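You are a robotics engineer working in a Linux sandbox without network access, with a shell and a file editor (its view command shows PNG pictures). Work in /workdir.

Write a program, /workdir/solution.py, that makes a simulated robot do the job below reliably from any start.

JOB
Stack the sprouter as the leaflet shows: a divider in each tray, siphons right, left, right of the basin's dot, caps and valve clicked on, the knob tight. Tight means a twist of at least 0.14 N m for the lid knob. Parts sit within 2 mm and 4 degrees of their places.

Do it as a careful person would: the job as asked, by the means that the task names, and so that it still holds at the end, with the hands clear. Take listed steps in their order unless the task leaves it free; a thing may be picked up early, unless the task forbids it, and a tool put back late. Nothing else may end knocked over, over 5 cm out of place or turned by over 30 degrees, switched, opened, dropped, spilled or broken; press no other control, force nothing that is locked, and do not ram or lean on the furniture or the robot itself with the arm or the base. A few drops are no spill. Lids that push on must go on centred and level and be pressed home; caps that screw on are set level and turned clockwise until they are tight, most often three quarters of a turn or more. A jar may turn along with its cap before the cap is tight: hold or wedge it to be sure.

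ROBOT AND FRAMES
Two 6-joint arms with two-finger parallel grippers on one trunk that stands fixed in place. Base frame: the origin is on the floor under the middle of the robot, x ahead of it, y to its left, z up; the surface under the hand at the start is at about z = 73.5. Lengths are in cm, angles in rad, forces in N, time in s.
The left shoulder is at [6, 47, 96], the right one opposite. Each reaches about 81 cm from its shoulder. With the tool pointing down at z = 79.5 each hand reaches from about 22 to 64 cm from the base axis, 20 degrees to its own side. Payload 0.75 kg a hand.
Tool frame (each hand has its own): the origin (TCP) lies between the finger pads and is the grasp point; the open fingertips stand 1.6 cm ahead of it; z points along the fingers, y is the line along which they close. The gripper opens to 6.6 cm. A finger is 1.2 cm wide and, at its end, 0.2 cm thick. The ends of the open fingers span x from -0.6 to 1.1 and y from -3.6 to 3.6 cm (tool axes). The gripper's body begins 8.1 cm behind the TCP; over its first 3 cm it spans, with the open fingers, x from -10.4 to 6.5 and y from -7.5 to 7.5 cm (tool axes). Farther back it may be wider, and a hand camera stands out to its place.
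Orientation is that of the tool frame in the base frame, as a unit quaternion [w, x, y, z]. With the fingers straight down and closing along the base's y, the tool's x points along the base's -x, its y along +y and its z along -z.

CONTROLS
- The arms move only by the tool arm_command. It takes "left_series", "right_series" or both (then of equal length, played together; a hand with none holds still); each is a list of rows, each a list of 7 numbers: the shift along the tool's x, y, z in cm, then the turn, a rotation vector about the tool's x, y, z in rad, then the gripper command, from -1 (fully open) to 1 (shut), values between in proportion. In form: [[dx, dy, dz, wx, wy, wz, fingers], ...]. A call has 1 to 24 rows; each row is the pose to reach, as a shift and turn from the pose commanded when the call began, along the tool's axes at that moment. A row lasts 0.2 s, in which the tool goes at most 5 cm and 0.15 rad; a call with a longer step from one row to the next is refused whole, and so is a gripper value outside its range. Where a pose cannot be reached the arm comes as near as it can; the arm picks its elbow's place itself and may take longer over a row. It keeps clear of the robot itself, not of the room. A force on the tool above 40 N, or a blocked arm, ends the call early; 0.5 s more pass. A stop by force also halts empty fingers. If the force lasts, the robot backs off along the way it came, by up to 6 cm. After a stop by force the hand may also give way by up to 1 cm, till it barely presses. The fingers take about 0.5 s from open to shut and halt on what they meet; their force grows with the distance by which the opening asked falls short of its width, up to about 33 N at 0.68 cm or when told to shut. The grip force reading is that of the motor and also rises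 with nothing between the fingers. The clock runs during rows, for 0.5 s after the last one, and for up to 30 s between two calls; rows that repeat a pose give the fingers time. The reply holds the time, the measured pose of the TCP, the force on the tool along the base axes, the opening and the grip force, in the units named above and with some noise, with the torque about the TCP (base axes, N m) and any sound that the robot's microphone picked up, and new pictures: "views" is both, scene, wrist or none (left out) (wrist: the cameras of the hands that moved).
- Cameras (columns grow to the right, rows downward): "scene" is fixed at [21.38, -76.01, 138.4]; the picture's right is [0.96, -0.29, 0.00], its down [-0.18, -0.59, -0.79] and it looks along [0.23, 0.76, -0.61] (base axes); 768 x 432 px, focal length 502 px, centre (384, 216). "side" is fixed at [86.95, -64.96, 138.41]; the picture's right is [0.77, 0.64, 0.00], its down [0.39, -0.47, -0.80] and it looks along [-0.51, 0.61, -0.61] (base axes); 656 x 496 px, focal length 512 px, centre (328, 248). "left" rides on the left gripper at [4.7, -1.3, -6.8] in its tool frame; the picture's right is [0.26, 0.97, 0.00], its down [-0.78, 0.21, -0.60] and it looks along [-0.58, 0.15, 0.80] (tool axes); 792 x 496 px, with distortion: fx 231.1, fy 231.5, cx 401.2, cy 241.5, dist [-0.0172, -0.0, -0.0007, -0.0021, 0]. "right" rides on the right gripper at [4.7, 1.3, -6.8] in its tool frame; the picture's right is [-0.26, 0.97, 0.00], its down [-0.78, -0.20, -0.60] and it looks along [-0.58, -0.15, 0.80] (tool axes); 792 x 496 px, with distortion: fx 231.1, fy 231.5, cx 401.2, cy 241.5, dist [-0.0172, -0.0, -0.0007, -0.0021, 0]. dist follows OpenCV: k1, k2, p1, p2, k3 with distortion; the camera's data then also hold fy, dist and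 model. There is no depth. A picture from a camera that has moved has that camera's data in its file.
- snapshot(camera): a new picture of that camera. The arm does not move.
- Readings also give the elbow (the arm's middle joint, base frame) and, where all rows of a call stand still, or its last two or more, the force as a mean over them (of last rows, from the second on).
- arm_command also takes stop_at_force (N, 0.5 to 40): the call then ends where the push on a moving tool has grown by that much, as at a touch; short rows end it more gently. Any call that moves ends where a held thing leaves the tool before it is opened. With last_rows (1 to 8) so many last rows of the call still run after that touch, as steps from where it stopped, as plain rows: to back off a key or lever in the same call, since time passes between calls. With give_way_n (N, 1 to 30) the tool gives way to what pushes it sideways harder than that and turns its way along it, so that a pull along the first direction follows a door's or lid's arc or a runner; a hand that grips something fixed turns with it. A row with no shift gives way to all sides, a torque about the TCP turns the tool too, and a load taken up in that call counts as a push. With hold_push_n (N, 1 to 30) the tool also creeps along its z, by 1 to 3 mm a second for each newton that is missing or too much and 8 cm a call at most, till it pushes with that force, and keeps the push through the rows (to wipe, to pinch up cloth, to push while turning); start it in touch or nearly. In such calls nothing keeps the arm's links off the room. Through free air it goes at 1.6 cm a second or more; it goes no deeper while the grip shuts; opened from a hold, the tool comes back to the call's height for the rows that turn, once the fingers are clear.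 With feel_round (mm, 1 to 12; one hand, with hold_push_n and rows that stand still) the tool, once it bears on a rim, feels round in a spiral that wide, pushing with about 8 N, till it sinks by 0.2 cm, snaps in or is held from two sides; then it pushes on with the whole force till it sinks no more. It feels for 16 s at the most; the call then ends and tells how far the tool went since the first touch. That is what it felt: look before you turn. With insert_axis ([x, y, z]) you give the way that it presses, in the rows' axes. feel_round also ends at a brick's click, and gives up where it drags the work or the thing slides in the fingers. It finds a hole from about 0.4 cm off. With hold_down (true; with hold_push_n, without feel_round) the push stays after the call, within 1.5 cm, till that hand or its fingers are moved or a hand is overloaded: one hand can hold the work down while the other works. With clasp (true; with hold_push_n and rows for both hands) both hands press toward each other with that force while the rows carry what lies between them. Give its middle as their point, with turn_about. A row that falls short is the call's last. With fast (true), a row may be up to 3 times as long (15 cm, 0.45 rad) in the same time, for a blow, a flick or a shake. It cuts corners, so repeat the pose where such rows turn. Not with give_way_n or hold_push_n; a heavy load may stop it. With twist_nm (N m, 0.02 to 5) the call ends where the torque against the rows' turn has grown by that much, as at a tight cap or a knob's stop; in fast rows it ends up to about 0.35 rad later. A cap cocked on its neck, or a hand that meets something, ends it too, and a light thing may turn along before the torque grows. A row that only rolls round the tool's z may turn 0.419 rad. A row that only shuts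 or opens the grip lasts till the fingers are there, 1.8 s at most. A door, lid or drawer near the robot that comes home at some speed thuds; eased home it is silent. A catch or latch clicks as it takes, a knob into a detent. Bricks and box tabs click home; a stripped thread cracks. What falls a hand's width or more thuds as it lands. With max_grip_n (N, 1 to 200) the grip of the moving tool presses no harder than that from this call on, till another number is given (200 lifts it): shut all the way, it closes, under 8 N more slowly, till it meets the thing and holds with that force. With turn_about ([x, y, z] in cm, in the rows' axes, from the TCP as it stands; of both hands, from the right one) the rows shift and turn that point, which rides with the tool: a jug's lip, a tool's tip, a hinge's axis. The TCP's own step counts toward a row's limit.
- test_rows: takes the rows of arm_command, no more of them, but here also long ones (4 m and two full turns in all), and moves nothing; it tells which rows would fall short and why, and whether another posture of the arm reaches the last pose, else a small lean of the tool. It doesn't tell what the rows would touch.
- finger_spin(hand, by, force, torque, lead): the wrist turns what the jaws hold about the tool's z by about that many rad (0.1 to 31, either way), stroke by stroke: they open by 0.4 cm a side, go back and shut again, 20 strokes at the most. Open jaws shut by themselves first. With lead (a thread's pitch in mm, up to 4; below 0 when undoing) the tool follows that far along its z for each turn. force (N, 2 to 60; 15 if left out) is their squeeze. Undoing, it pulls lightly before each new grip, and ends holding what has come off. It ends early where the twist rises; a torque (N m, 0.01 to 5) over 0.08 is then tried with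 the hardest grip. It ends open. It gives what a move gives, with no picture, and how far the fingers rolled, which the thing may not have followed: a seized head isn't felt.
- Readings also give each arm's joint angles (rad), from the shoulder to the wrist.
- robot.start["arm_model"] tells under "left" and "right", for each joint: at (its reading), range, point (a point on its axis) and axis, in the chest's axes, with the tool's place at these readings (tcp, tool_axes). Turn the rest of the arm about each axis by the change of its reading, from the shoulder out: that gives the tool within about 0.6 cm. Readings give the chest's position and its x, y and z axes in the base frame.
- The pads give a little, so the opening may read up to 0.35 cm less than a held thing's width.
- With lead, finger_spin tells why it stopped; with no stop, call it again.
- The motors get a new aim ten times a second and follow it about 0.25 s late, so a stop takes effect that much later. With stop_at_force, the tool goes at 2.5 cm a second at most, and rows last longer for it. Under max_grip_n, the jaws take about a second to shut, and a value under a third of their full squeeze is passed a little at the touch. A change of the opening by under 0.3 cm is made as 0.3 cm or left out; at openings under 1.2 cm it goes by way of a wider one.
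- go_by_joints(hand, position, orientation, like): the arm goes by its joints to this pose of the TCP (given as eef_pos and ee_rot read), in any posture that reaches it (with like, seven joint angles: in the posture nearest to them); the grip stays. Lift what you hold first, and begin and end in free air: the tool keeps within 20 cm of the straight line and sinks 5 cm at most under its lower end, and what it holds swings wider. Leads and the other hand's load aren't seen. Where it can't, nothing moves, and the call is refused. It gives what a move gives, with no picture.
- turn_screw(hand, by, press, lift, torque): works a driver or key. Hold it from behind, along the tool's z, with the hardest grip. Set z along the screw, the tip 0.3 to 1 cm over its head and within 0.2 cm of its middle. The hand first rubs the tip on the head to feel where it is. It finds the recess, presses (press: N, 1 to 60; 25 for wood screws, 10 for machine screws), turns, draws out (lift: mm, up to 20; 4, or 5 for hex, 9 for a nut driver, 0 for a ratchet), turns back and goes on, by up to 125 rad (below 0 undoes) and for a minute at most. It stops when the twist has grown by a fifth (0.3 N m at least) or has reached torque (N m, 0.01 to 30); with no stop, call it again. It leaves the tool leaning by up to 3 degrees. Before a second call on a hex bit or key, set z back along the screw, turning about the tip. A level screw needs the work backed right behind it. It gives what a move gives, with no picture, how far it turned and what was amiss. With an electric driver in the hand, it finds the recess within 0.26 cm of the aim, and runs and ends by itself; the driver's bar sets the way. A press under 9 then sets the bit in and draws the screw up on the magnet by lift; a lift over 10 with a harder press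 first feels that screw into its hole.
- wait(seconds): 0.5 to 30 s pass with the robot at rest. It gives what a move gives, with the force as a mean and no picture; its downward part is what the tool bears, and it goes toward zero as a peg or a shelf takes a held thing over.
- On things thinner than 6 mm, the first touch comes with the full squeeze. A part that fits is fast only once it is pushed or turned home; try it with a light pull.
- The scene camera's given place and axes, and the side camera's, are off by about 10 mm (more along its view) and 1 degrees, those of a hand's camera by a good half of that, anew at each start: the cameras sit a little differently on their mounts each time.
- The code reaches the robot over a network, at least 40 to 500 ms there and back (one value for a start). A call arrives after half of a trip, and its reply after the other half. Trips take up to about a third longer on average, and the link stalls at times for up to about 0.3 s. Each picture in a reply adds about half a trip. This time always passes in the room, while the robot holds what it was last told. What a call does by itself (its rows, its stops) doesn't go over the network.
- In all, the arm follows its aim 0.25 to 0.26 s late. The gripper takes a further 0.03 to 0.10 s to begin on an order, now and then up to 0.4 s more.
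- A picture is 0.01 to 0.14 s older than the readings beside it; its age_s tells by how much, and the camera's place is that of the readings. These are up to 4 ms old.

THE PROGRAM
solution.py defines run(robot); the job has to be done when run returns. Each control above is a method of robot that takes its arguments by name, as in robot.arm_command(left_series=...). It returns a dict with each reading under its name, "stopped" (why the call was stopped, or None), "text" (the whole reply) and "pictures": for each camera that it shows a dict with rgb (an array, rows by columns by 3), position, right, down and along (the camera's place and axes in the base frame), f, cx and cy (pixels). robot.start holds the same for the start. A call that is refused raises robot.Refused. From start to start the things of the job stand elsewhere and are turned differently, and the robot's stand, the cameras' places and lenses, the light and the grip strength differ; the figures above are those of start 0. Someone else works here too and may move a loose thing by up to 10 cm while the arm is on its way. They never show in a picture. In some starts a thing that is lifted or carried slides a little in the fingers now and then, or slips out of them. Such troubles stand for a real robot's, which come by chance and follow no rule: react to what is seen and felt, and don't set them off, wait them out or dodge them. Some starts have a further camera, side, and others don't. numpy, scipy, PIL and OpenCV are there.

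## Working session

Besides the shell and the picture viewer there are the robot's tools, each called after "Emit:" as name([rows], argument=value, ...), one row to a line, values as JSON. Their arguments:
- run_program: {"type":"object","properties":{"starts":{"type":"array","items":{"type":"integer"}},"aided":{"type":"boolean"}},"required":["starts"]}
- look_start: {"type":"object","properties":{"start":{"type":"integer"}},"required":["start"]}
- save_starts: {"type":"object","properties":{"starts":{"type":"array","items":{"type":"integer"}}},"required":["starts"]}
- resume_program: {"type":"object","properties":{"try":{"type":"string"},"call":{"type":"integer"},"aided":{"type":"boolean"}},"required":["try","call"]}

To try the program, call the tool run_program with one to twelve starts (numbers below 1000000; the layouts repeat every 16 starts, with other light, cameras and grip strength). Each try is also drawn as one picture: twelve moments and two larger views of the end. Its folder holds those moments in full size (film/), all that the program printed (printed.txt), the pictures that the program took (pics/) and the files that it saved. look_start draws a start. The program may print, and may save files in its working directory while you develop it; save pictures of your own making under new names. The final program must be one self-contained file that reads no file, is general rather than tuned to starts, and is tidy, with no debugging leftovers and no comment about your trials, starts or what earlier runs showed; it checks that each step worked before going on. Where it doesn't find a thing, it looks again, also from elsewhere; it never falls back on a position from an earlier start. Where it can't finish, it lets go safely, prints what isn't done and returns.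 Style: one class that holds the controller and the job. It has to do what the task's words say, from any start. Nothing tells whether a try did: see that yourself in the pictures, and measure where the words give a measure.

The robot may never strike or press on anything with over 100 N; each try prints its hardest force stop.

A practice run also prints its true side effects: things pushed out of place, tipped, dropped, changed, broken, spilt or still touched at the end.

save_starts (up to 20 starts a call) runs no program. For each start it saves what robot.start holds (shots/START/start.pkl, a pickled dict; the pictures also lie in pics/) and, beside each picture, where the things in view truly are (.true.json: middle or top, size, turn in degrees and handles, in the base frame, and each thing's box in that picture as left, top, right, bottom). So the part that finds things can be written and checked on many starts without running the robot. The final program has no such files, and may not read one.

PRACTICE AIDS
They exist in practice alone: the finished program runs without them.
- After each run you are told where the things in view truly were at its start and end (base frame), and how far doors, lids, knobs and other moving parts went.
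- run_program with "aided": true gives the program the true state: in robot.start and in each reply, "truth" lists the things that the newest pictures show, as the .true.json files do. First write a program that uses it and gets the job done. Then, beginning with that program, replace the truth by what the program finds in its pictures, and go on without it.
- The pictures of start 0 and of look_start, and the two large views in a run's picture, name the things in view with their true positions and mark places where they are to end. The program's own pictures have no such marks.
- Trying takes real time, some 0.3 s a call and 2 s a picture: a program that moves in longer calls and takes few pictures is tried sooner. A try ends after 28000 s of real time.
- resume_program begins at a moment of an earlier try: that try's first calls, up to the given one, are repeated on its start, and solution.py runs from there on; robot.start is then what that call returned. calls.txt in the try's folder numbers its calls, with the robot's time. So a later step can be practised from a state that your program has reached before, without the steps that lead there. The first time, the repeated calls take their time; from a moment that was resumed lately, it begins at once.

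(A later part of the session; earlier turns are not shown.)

```bash
cd /workdir; ls; ls dev runs; cat dev/geo.py dev/base1.py
```

```text
dev
pics
runs
shots
show_true.py
solution.py
start0
v
dev:
base0.py
base1.py
geo.py
mont.py
t1.py
t2.pkl
t2.py
t3.py
t4.py
t5.py
t6.pkl
t6.py

runs:
002_start12
003_start12
004_start12
005_start12
005_start5
006_start12
006_start4
import numpy as np, cv2, json, pickle
from scipy.spatial.transform import Rotation as Rot
np.set_printoptions(precision=3,suppress=True,linewidth=170)
d2r=np.pi/180
def qR(q): return Rot.from_quat([q[1],q[2],q[3],q[0]]).as_matrix()
def rv(v): return cv2.Rodrigues(np.array(v,float))[0]
def logR(R): return Rot.from_matrix(R).as_rotvec()
def Rz(a): return rv([0,0,a])
def Ry(a): return rv([0,a,0])
def Rx(a): return rv([a,0,0])
DOWN=np.diag([-1.,1,-1])
def T(R=None,p=(0,0,0)):
    M=np.eye(4); M[:3,3]=p
    if R is not None: M[:3,:3]=R
    return M
inv=np.linalg.inv
def ap(M,X): return np.asarray(X)@M[:3,:3].T+M[:3,3]
def ortho(R):
    u,s,v=np.linalg.svd(R); return u@v
def fk(h,q,frames=False):
    s=-1 if h=='left' else 1
    M=T(Rz(s*q[0]),[6,-47*s,96]); F=[M]
    M=M@T(Ry(q[1])); F.append(M)
    M=M@T(Ry(q[3]),[5.955,0,30]); F.append(M)
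    M=M@T(Rz(s*q[4]),[0,0,20]); F.append(M)
    M=M@T(Ry(q[5]),[0,0,10]); F.append(M)
    M=M@T(Rz(s*q[6]),[0,0,10.48]); F.append(M)
    M=M@T(None,[0,0,9.5]); F.append(M)
    return F if frames else M
class Cam:
    def __init__(s,d,rgb=None):
        s.rgb=d['rgb'] if rgb is None else rgb
        s.M=T(ortho(np.array([d['right'],d['down'],d['along']]).T),d['position'])
        s.f=np.array([d['f'],d.get('fy',d['f'])]); s.c=np.array([d['cx'],d['cy']])
        s.k=np.array(d.get('dist',[0]*5),float) if d.get('dist') is not None else np.zeros(5)
    def pc(s,X):
        z=np.maximum(X[...,2],1e-3); x=X[...,0]/z; y=X[...,1]/z
        k1,k2,p1,p2,k3=s.k; r=np.minimum(x*x+y*y,9); g=1+r*(k1+r*(k2+r*k3))
        return np.stack([x*g+2*p1*x*y+p2*(r+2*x*x),y*g+p1*(r+2*y*y)+2*p2*x*y],-1)*s.f+s.c
    def proj(s,X,M=None):
        return s.pc(ap(inv(s.M if M is None else M),X))
    def ray(s,uv):
        uv=np.asarray(uv,float).reshape(-1,1,2)
        K=np.array([[s.f[0],0,s.c[0]],[0,s.f[1],s.c[1]],[0,0,1]])
        n=cv2.undistortPoints(uv,K,s.k).reshape(-1,2)
        return np.c_[n,np.ones(len(n))]
def load(f):
    d=json.load(open(f.replace('.png','.json')))
    return Cam(d,cv2.imread(f)[:,:,::-1].copy())
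def sample(img,uv):
    return cv2.remap(img,uv[...,0].astype(np.float32),uv[...,1].astype(np.float32),cv2.INTER_LINEAR,borderMode=cv2.BORDER_REPLICATE)
def square(a,z,n=24,cut=.7):
    t=np.linspace(-a+cut,a-cut,n); P=[];Tn=[];O=[]
    for k in range(4):
        R=Rz(k*np.pi/2)
        P.append(np.c_[np.full(n,a),t,np.full(n,z)]@R.T); Tn.append(np.tile(R[:,1],(n,1))); O.append(np.tile(R[:,0],(n,1)))
    return np.vstack(P),np.vstack(Tn),np.vstack(O)
def draw(cam,pts,out,scale=3,crop=None,colors=None):
    im=cv2.resize(cam.rgb,None,fx=scale,fy=scale,interpolation=cv2.INTER_CUBIC)
    for k,uv in enumerate(pts):
        col=(colors or [(255,0,0),(0,255,255),(255,0,255),(255,255,0),(0,255,0)])[k%5]
        for u in uv:
            if np.all(np.abs(u)<5000): cv2.circle(im,(int((u[0]+.5)*scale*16-8),int((u[1]+.5)*scale*16-8)),20,col,-1,cv2.LINE_AA,4)
    if crop is not None:
        c=[int(x*scale) for x in crop]; im=im[max(0,c[1]):c[3],max(0,c[0]):c[2]]
    if out: cv2.imwrite(out,im[:,:,::-1])
    return im
LIM=np.array([[-3.054,3.054],[-1.815,1.221],[0,0],[.035,3.106],[-3.054,3.054],[-1.832,2.199],[-3.054,3.054]])
def ik(h,M,flip=False):
    s=-1 if h=='left' else 1
    w=M[:3,3]-19.98*M[:3,2]-[6,-47*s,96]
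    a=np.arctan2(w[1],w[0]); r=np.hypot(w[0],w[1]); d=np.linalg.norm(w)
    L1=np.hypot(5.955,30); b=np.arctan2(5.955,30)
    c=(d*d-L1*L1-900)/(60*L1)
    if abs(c)>1: return None
    e=np.arccos(c); q3=e+b
    q1=np.arctan2(r,w[2])-np.arctan2(30*np.sin(e),L1+30*np.cos(e))-b
    R=(Rz(a)@Ry(q1+q3)).T@M[:3,:3]
    q5=np.arccos(np.clip(R[2,2],-1,1)); q4=np.arctan2(R[1,2],R[0,2]); q6=np.arctan2(R[2,1],-R[2,0])
    return np.array([s*a,q1,0,q3,s*q4,q5,s*q6])
import time
def Rq(R):
    x,y,z,w=Rot.from_matrix(R).as_quat(); return [float(w),float(x),float(y),float(z)]
class B:
    def __init__(s,robot):
        s.r=robot; s.last=robot.start; s.g={'left':-1,'right':-1}; s.log=[]
        s.c={h:s.pose(h) for h in s.g}
    def pose(s,h):
        return T(qR(s.last[h+'_ee_rot']),s.last[h+'_eef_pos'])
    def rec(s,tag):
        s.log.append((tag,{k:v for k,v in s.last.items() if k not in('pictures','truth')},dict(s.c),{c:{k:v for k,v in p.items() if k!='rgb'} for c,p in s.last.get('pictures',{}).items()}))
    def jump(s,h,M):
        s.last=s.r.go_by_joints(hand=h,position=[float(x) for x in M[:3,3]],orientation=Rq(M[:3,:3]),like=[float(x) for x in ik(h,M)]); s.c[h]=M
    def play(s,h,Ms,**k):
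        rows=[]
        for M in Ms:
            D=inv(s.c[h])@M; rows.append([float(x) for x in (*D[:3,3],*logR(D[:3,:3]),s.g[h])])
        s.last=s.r.arm_command(**{h+'_series':rows},**k); s.c[h]=Ms[-1]
        return s.last
    def line(s,A,Bm,step=4,ang=.13):
        d=Bm[:3,3]-A[:3,3]; w=logR(A[:3,:3].T@Bm[:3,:3])
        n=int(max(1,np.ceil(np.linalg.norm(d)/step),np.ceil(np.linalg.norm(w)/ang)))
        return [T(A[:3,:3]@rv(w*(i+1)/n),A[:3,3]+d*(i+1)/n) for i in range(n)]
    def go(s,h,M,hold=1,step=4,**k):
        Ms=s.line(s.c[h],M,step)+[M]*hold
        while len(Ms)>20: s.play(h,Ms[:20]); Ms=Ms[20:]
        return s.play(h,Ms,**k)
    def grip(s,h,g,n=3,**k):
        s.g[h]=g; return s.play(h,[s.c[h]]*n,**k)
    def snap(s,c):
        o=s.r.snapshot(camera=c); return Cam(o['pictures'][c])
    def save(s): pickle.dump(s.log,open('log.pkl','wb'))
    def truth(s,name): return [t for t in s.r.start['truth'] if t['name']==name]
def mount(h):
    s=-1 if h=='left' else 1
    return T(ortho(np.array([[-.256*s,.967,0],[-.775,-.205*s,-.597],[-.577,-.153*s,.802]]).T),[4.76,1.27*s,-6.76])
def ok(h,M,m=.08):
    q=ik(h,M)
    return q is not None and all(LIM[j,0]+m<q[j]<LIM[j,1]-m for j in (0,1,3,4,5,6)) and q[3]>.4 and q[5]>.15
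def view(h,pos,tgt,pix=(0,-.45),zmin=79,avoid=None):
    best=None; X=mount(h); d=np.array(tgt,float)-pos; d/=np.linalg.norm(d); v=np.array([*pix,1.]); v/=np.linalg.norm(v)
    R0=Rot.align_vectors([d],[v])[0].as_matrix()
    for a in np.arange(0,6.28,.1):
        M=T(rv(d*a)@R0,pos)@inv(X)
        if not ok(h,M): continue
        pts=ap(M,[[0,3.6,1.6],[0,-3.6,1.6],[-10.4,2,-9],[-10.4,-2,-9],[0,7.5,-8],[0,-7.5,-8],[6.5,0,-7],[0,0,-24]])
        if pts[:,2].min()<zmin: continue
        q=ik(h,M); c=abs(q[4])+.5*abs(q[6]-.5)
        if best is None or c<best[0]: best=(c,M)
```

View /workdir/start0/pics/000_scene.png

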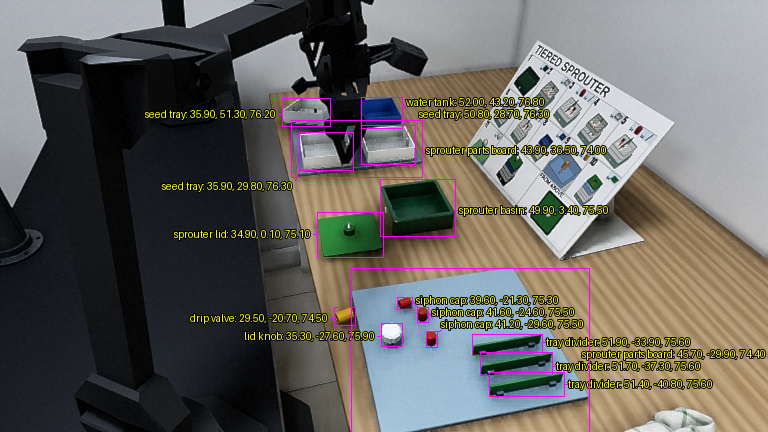

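```bash
cd /workdir; ls runs/003_start12/pics runs/006_start12/pics runs/006_start4/pics | grep -v json | tr '\n' ' '; cat solution.py | sed -n '/^def run/,$p'; cat dev/t6.py; cat dev/t4.py; cat dev/t2.py; cat dev/t3.py
```

```text
runs/003_start12/pics: 000_left.png 000_right.png 000_scene.png 000_side.png 002_left.png 004_left.png 007_left.png 009_left.png 011_left.png 014_left.png 016_left.png 019_left.png 021_left.png 023_left.png 026_left.png 030_right.png 032_right.png 034_right.png 037_right.png 039_right.png 042_right.png 044_right.png  runs/006_start12/pics: 000_left.png 000_right.png 000_scene.png 000_side.png 003_left.png 003_right.png 004_left.png 004_right.png 006_left.png 006_right.png 007_left.png 007_right.png 008_left.png 008_right.png 010_left.png 010_right.png 012_left.png 020_left.png 021_left.png 022_left.png 024_left.png 025_right.png 027_right.png 028_right.png 031_left.png 033_right.png 034_right.png 036_right.png 048_left.png 050_left.png 053_left.png 057_left.png 060_left.png  runs/006_start4/pics: 000_left.png 000_right.png 000_scene.png 000_side.png 003_right.png 004_right.png 006_right.png 014_right.png 015_right.png 016_right.png 019_left.png 021_left.png 023_left.png 025_left.png 034_right.png 035_right.png 037_right.png 048_right.png 049_right.png 050_right.png 053_left.png 054_left.png 057_left.png 058_left.png 077_right.png 078_right.png 080_right.png 082_left.png 084_left.png 086_left.png 088_left.png 106_right.png 107_right.png 108_right.png 111_left.png 112_left.png 115_left.png 116_left.png def run(robot):
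    b=B(robot); bx=b.truth('sprouter basin')[0]['centre'][0]
    b.jump('left',T(DOWN,[36,25,100])); b.jump('right',T(DOWN,[36,-25,100]))
    if bx==48.5:
        for g in (-.6,-.2,.2,.6,1,-1):
            b.g['left']=b.g['right']=g
            b.last=robot.arm_command(left_series=[[0]*6+[g]]*3,right_series=[[0]*6+[g]]*3,views='wrist'); b.rec(('grip',g)); print(g,b.last['left_grip_width'],b.last['right_grip_width'])
        h='left'; R=Rz(2*d2r)@DOWN
        b.grip(h,0); reach(b,h,T(R,[39.7,32.0,84]),views='wrist'); reach(b,h,T(R,[39.7,32.0,78.0])); b.snap(h)
        b.grip(h,1,n=5,views='wrist'); print(b.last['text'])
        b.go(h,T(R,[39.7,32,86]),step=2,views='wrist'); b.go(h,T(R,[38,12,98]),views='wrist'); print(b.last['text'])
        c=np.array([38,6.3,98.4])
        for d in ([0,-20,5],[0,-17,-2],[0,-15,-7]):
            look(b,'right',c+d,c+[0,0,-2])
        b.go('right',T(DOWN,[36,-28,100]))
        b.go(h,T(Rx(-.7)@R,[38,12,98]),views='wrist'); c=ap(b.pose(h),[0,-5.6,2.5])
        for d in ([0,-20,0],[0,-17,-8],[-8,-14,-2]):
            look(b,'right',c+d,c)
        b.go('right',T(DOWN,[36,-28,100]))
        b.go(h,T(R,[38,12,98])); b.go(h,T(R,[39.7,32,86])); b.go(h,T(R,[39.7,32,78.2]),step=1); b.grip(h,0); b.go(h,T(R,[39.7,32,90]))
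        # close looks into the tray
        for p,Rr in (([42,25.9,80.2],R),([45,26,80.5],R@Ry(.0)),([40,24,80.5],Rz(1.57)@R),([40,28,80.5],Rz(-1.57)@R),([37.5,25,81],R@Ry(-.3))):
            b.g[h]=-1; b.go(h,T(Rr,np.array(p)+[0,0,4])); b.go(h,T(Rr,np.array(p)+[0,0,1]),views='wrist'); b.rec(('view',h))
        b.go(h,T(R,[39.7,32,92]))
    else:
        h='right'
        for name,kind,dz in (('siphon cap','red',1.0),('lid knob','white',1.2),('tray divider',None,1.0),('sprouter lid',None,.9)):
            t=b.truth(name)[0]; c=np.array(t['centre']); R=DOWN
            if kind:
                rays=[]
                for d in ([0,0,9],[4,0,5.5],[-1,0,5]):
                    b.go(h,T(R,c+d),views='wrist'); rays.append(blob(Cam(b.last['pictures'][h]),c,kind))
                err=tri(rays)-c; print(name,err)
            p=c+err+[0,0,dz]
            b.go(h,T(R,p+[0,0,5])); b.grip(h,-.6 if name=='lid knob' else 0); reach(b,h,T(R,p+[0,0,2.5])); reach(b,h,T(R,p)); b.snap(h); back=b.c[h]
            b.grip(h,1,n=5,views='wrist'); print(name,b.last['right_grip_width'],b.last['right_grasp_force'])
            b.go(h,T(R,p+[0,0,8]),step=2,views='wrist')
            b.go(h,T(R,[36,-6,98])); c=ap(b.pose(h),[0,0,1.5])
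            D=13 if kind else 19
            look(b,'left',c+[0,D,1],c); look(b,'left',c+[-.6*D,.8*D,-1],c)
            b.go(h,T(Rx(1.0)@R,[36,-6,98])); c=ap(b.pose(h),[0,0,1.5])
            look(b,'left',c+[0,D,-1],c); look(b,'left',c+[0,.85*D,-.5*D],c)
            b.go('left',T(DOWN,[36,25,100]))
            b.go(h,T(R,[36,-6,98])); b.go(h,T(R,p+[0,0,8])); b.go(h,T(None,[0,0,-.3])@back,step=1); b.grip(h,-.6 if name=='lid knob' else 0); b.go(h,T(R,p+[0,0,10])); b.g[h]=-1
    b.save()
import sys,glob; sys.path.insert(0,'dev')
from geo import *
exec(open('dev/base1.py').read())
from scipy.optimize import least_squares
from scipy.sparse import lil_matrix
data=[]
for k,w in zip(['010','003','004','006'],[6.6,5.3,3.98,2.64]):
    for h in ('left','right'): data.append((('x',h),h,w,load(f'runs/006_start12/pics/{k}_{h}.png')))
for s in range(16):
    for h in ('left','right'): data.append(((s,h),h,6.6,load(f'shots/{s}/pics/000_{h}.png')))
keys=sorted({d[0] for d in data},key=str)
# g: xa xb z0 | xc | tb | xd td
g0=np.array([-.55,.25,1.6,-.55,.2,2.3,1.3,0,0])
def edges(g,w,eye):
    xa,xb,z0,xc,tb,xd,td,dz,tc=g; P=[];Q=[];O=[]
    for s in (1,-1):
        f=lambda x,t,z:np.array([x,s*(w/2+t),z])
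        segs=[(f(xb,tb,z0+dz),f(xd,td,-2),[0,s,0],np.linspace(.06,.85,24))]
        if s*(eye[1]-s*w/2)<-.5: segs+=[(f(xa,0,z0),f(xc,tc,-4),[-1,0,0],np.linspace(.04,.8,24)),(f(xa,0,z0),f(xb,0,z0+dz),[0,0,1],np.linspace(.2,.8,6))]
        for a,b,o,t in segs:
            P.append(a+t[:,None]*(b-a)); Q.append(np.tile(b-a,(len(t),1))); O.append(np.tile(o,(len(t),1)))
    return np.vstack(P),np.vstack(Q),np.vstack(O).astype(float)
def geom(cam,X,P,Q,O):
    C=inv(X); uv=cam.pc(ap(C,P)); t=cam.pc(ap(C,P+.001*Q))-uv; t/=np.linalg.norm(t,axis=1)[:,None]
    n=np.c_[-t[:,1],t[:,0]]; n*=np.sign((n*(cam.pc(ap(C,P+.001*O))-uv)).sum(1))[:,None]
    return uv,n
def X_(h,x): return T(None,x[3:])@mount(h)@T(rv(x[:3]))
def coarse(cam,h,w,g):
    im=cv2.GaussianBlur(np.log(cam.rgb.astype(np.float32).max(2)+10).clip(3.6,4.6),(0,0),1.5)
    P,Q,O=edges(g,w,mount(h)[:3,3]); uv,n=geom(cam,mount(h),P,Q,O)
    rng=np.random.default_rng(0); mu=np.zeros(3); sd=np.ones(3)*.4
    for it in range(6):
        x=mu+sd*rng.normal(size=(1000,3))
        u=cam.pc(ap(inv(mount(h)),P[None]-x[:,None]))
        sc=(sample(im,u+3*n)-sample(im,u-3*n)).sum(1); e=x[np.argsort(-sc)[:25]]; mu=e.mean(0); sd=e.std(0)*1.3
    return np.r_[0,0,0,mu]
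xs={}
for k,h,w,cam in data:
    if k not in xs: xs[k]=coarse(cam,h,w,g0)
g=g0.copy()
for L in (12,8,4,2,2):
    obs=[]
    for k,h,w,cam in data:
        im=cam.rgb.astype(np.float32).mean(2)
        P,Q,O=edges(g,w,mount(h)[:3,3]); uv,n=geom(cam,X_(h,xs[k]),P,Q,O)
        s=np.arange(-L,L+.01,.1); U=uv[:,None]+n[:,None]*s[None,:,None]
        a=sample(im,U+n[:,None]*.8); b=sample(im,U-n[:,None]*.8); pr=cv2.blur(a-b,(9,1))*(sample(im,U-n[:,None]*2.5)<60)
        i=pr.argmax(1); obs.append((uv+n*s[i][:,None],n,pr.max(1)>12))
    def res(x):
        r=[]
        for (k,h,w,cam),(q,n,m) in zip(data,obs):
            j=9+6*keys.index(k); P,_,_=edges(x[:9],w,mount(h)[:3,3])
            r.append(((cam.pc(ap(inv(X_(h,x[j:j+6])),P))-q)*n).sum(1)[m])
        return np.r_[np.concatenate(r),(x[9:].reshape(-1,6)/[.01,.01,.01,.4,.4,.4]).ravel()*.3]
    x0=np.r_[g,np.ravel([xs[k] for k in keys])]
    S=lil_matrix((len(res(x0)),len(x0))); i=0
    for (k,h,w,cam),(q,n,m) in zip(data,obs):
        j=9+6*keys.index(k); S[i:i+m.sum(),:9]=1; S[i:i+m.sum(),j:j+6]=1; i+=m.sum()
    for j in range(9,len(x0)): S[i+j-9,j]=1
    r=least_squares(res,x0,jac_sparsity=S,loss='soft_l1',f_scale=.1*L+.1,x_scale='jac',max_nfev=40)
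    g=r.x[:9]; xs={k:r.x[9+6*i:15+6*i] for i,k in enumerate(keys)}
    print(L,g,np.median(np.abs(r.fun[:i])),np.percentile(np.abs(r.fun[:i]),90))
A=np.array(list(xs.values())); A[:,:3]/=d2r; print(A.mean(0),A.std(0))
for k in keys:
    if k[0] in ('x',12,4): print(k,xs[k][:3]/d2r,xs[k][3:])
pickle.dump((g,xs),open('dev/t6.pkl','wb'))
import sys,glob; sys.path.insert(0,'dev')
from geo import *
from t3 import qfit,jac
from scipy.optimize import least_squares
D=[d for d in pickle.load(open('dev/t2.pkl','rb')) if d[0][0]=='pose' and d[5]>130]
h='left'
Q=[qfit(h,d[1]) for d in D]
X0=np.mean([inv(fk(h,q))@d[2] for q,d in zip(Q,D)],0); X0[:3,:3]=ortho(X0[:3,:3]); print(X0)
print('spread',np.std([(inv(fk(h,q))@d[2])[:3,3] for q,d in zip(Q,D)],0))
IDX=[0,1,3,4,5,6]
def torque(h,q):
    F=fk(h,q,True); s=-1 if h=='left' else 1
    com=[(1,[2,0,20],.8),(2,[0,0,10],.32),(3,[0,0,5],.41),(4,[0,0,4],.11),(5,[-1.5,0,-2],.6)]
    ax=[F[0][:3,2]*s,F[1][:3,1],F[2][:3,1],F[3][:3,2]*s,F[4][:3,1],F[5][:3,2]*s]
    t=np.zeros(6)
    for j in range(6):
        for k,c,m in com:
            if k>=j: t[j]+=ax[j]@np.cross(ap(F[k],c)-F[j][:3,3],[0,0,-9.81*m])/100
    return t
TAU=np.array([torque(h,q) for q in Q]); print(TAU.min(0),TAU.max(0))
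def res(x,use):
    r=[]
    for q,d,t in zip(Q,D,TAU):
        qq=q.copy(); qq[IDX]+=x[:6]+use[0]*x[6:12]*t+use[1]*x[12:18]*np.tanh(t/.03)
        M=T(rv(use[2]*x[24:27]),use[2]*x[27:30])@fk(h,qq)@X0@T(rv(x[18:21]),x[21:24])
        E=inv(d[3])@M
        r.append(np.r_[E[:3,3]*10,logR(E[:3,:3])/d2r*3])
    return np.r_[np.ravel(r),x*np.r_[[3]*21,[.3]*3,[3]*3,[.3]*3]]
for use in [(0,0,0),(1,0,0),(1,1,0),(1,1,1)]:
    r=least_squares(res,np.zeros(30),args=(use,),loss='soft_l1',f_scale=1)
    e=r.fun[:-30].reshape(-1,6); print(use,'rms mm',e[:,:3].std(0),'deg',e[:,3:].std(0)/3,'med',np.median(np.abs(e),0)); 
    print('  off',r.x[:6]/d2r,'\n  comp',r.x[6:12]/d2r,'\n  back',r.x[12:18]/d2r,'\n  cam',r.x[18:21]/d2r,r.x[21:24],r.x[24:27]/d2r,r.x[27:30])
for d,ee,q in zip(D,e,Q): print(round(d[4],2),d[5],np.round(q[IDX],2),np.round(ee,1))
import sys,glob; sys.path.insert(0,'dev')
from geo import *
from scipy.optimize import least_squares
L=pickle.load(open('runs/004_start12/log.pkl','rb'))
fs=sorted(glob.glob('runs/004_start12/pics/*_left.png'))[1:]
print(len(L),len(fs))
trays=[T(Rz(-88*d2r),[40.1,25.9,78.1]),T(Rz(-88*d2r),[55.1,26.5,78.1]),T(Rz(126*d2r),[39.3,44.2,78.1])]
Pp,Tn,O=square(5.8,0)
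def cat(Ws):
    return np.vstack([ap(W,Pp) for W in Ws]),np.vstack([Tn@W[:3,:3].T for W in Ws]),np.vstack([O@W[:3,:3].T for W in Ws])
def refine(cam,C,Ws,Ls=(8,4,2,2)):
    g=cv2.GaussianBlur(cam.rgb.astype(np.float32).min(2),(0,0),.6)
    Pp,Tn,O=cat(Ws)
    for L in Ls:
        X=ap(C,Pp); uv=cam.pc(X); t=cam.pc(ap(C,Pp+.01*Tn))-uv; t/=np.linalg.norm(t,axis=1)[:,None]
        n=np.c_[-t[:,1],t[:,0]]; o=cam.pc(ap(C,Pp+.01*O))-uv; n*=np.sign((n*o).sum(1))[:,None]
        s=np.arange(-L,L+.01,.1); pr=sample(g,uv[:,None]+n[:,None]*(s[None,:,None]-.7))-sample(g,uv[:,None]+n[:,None]*(s[None,:,None]+.7))
        pr=cv2.GaussianBlur(pr,(0,1),4) if 0 else cv2.blur(pr,(9,1))
        i=pr.argmax(1); w=(pr.max(1)>10)&(sample(g,(uv+4*n)[None])[0]>25)&(uv[:,1]>3)&(uv[:,1]<492)&(uv[:,0]>3)&(uv[:,0]<788)&(X[:,2]>2)
        q=uv+n*s[i][:,None]
        f=lambda x:((cam.pc(ap(C@T(rv(x[:3]),x[3:]),Pp))-q)*n).sum(1)[w]
        r=least_squares(f,np.zeros(6),loss='cauchy',f_scale=.1*L+.1); C=C@T(rv(r.x[:3]),r.x[3:])
    return C,np.median(np.abs(r.fun)),w.sum()
def coarse(cam,Ws):
    g=cv2.GaussianBlur(cam.rgb.astype(np.float32).min(2),(0,0),1.)
    g=cv2.GaussianBlur(np.maximum(g-cv2.morphologyEx(g,cv2.MORPH_OPEN,np.ones((11,11))),0),(0,0),2.)
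    Pp,Tn,O=cat(Ws); Pp=Pp-.15*O
    rng=np.random.default_rng(0); best=[]
    mu=np.zeros(6); sd=np.array([.05,.05,.05,.5,.5,.5])
    X=ap(inv(cam.M),Pp[::2])-[0,0,-14]
    for it in range(8):
        x=mu+sd*rng.normal(size=(1500,6)); R=Rot.from_rotvec(x[:,:3]).as_matrix()
        Y=np.einsum('kij,nj->kni',R,X)+x[:,None,3:]+[0,0,-14]
        sc=cv2.remap(g,*cam.pc(Y).astype(np.float32).transpose(2,0,1),cv2.INTER_LINEAR).sum(1)
        e=x[np.argsort(-sc)[:30]]; mu=e.mean(0); sd=e.std(0)*1.1
    x=e[0]
    return T(None,[0,0,-14])@T(rv(x[:3]),x[3:])@T(None,[0,0,14])@inv(cam.M)
if __name__=='__main__':
  out=[]; C=None
  for (tag,st,p),f in zip(L,fs):
    cam=load(f)
    Ws=trays if tag[0]=='pose' else trays[:2]
    if C is None or tag[0]=='pose': C=coarse(cam,Ws)
    C,e,n=refine(cam,C,Ws)
    M=T(qR(st['left_ee_rot']),st['left_eef_pos']); X=inv(M)@cam.M
    Mt=inv(C)@inv(X)
    out.append((tag,st,cam.M,inv(C),e,n))
    if tag=='start': M0=M; Mt0=Mt; X0=X; cam0=cam.M
    Mr=cam.M@inv(X0); Mt=inv(C)@inv(X0)
    if tag[0]!='pose':
        a=inv(M0)@Mr; b=inv(Mt0)@Mt
        print(str(tag).ljust(20),round(e,2),'read',np.round(a[:3,3]*10,1),np.round(logR(a[:3,:3])/d2r,2),'true',np.round(b[:3,3]*10,1),np.round(logR(b[:3,:3])/d2r,2), st['left_force'])
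    else:
        print(round(e,2),n,np.round(st['left_joint angles'],2),'err',np.round(Mt[:3,3]-Mr[:3,3],2),np.round(logR(Mt[:3,:3]@Mr[:3,:3].T)/d2r,1),'cmd err',np.round(Mr[:3,3]-tag[1][:3,3],2),np.round(logR(Mr[:3,:3]@tag[1][:3,:3].T)/d2r,1))
  pickle.dump(out,open('dev/t2.pkl','wb'))
import sys,glob; sys.path.insert(0,'dev')
from geo import *
from PIL import Image, ImageDraw
def jac(h,q):
    M=fk(h,q); J=[]
    for j in range(7):
        d=np.zeros(7); d[j]=1e-5; N=fk(h,q+d)
        J.append(np.r_[(N[:3,3]-M[:3,3])/100,logR(N[:3,:3]@M[:3,:3].T)]/1e-5)
    return np.array(J).T
def qfit(h,st):
    q=np.array(st[h+'_joint angles']); J=jac(h,q); M=fk(h,q)
    e=np.r_[(np.array(st[h+'_eef_pos'])-M[:3,3])/100,logR(qR(st[h+'_ee_rot'])@M[:3,:3].T)]
    W=np.r_[[1/1e-4]*3,[1/1e-3]*3]
    A=np.vstack([J*W[:,None],np.eye(7)/7e-4]); return q+np.linalg.lstsq(A,np.r_[e*W,np.zeros(7)],rcond=None)[0]
if __name__=='__main__':
  h='right'
  L=pickle.load(open(sys.argv[1]+'/log.pkl','rb'))
  q0=ik(h,L[0][2][h])
  for tag,st,c,p in L[:int(sys.argv[2])]:
    q=qfit(h,st); qc=ik(h,c[h]); tau=jac(h,q).T@np.r_[st[h+'_force'],st[h+'_moment']]
    j=tag[1] if len(tag)>1 else 0
    print(tag,st['clock'],'cmd %.0f'%((qc-q0)[j]*1e3),'q',np.round((q-q0)[[0,1,3,4,5,6]]*1e3,1),'tau',np.round(tau[[0,1,3,4,5,6]],2))
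```

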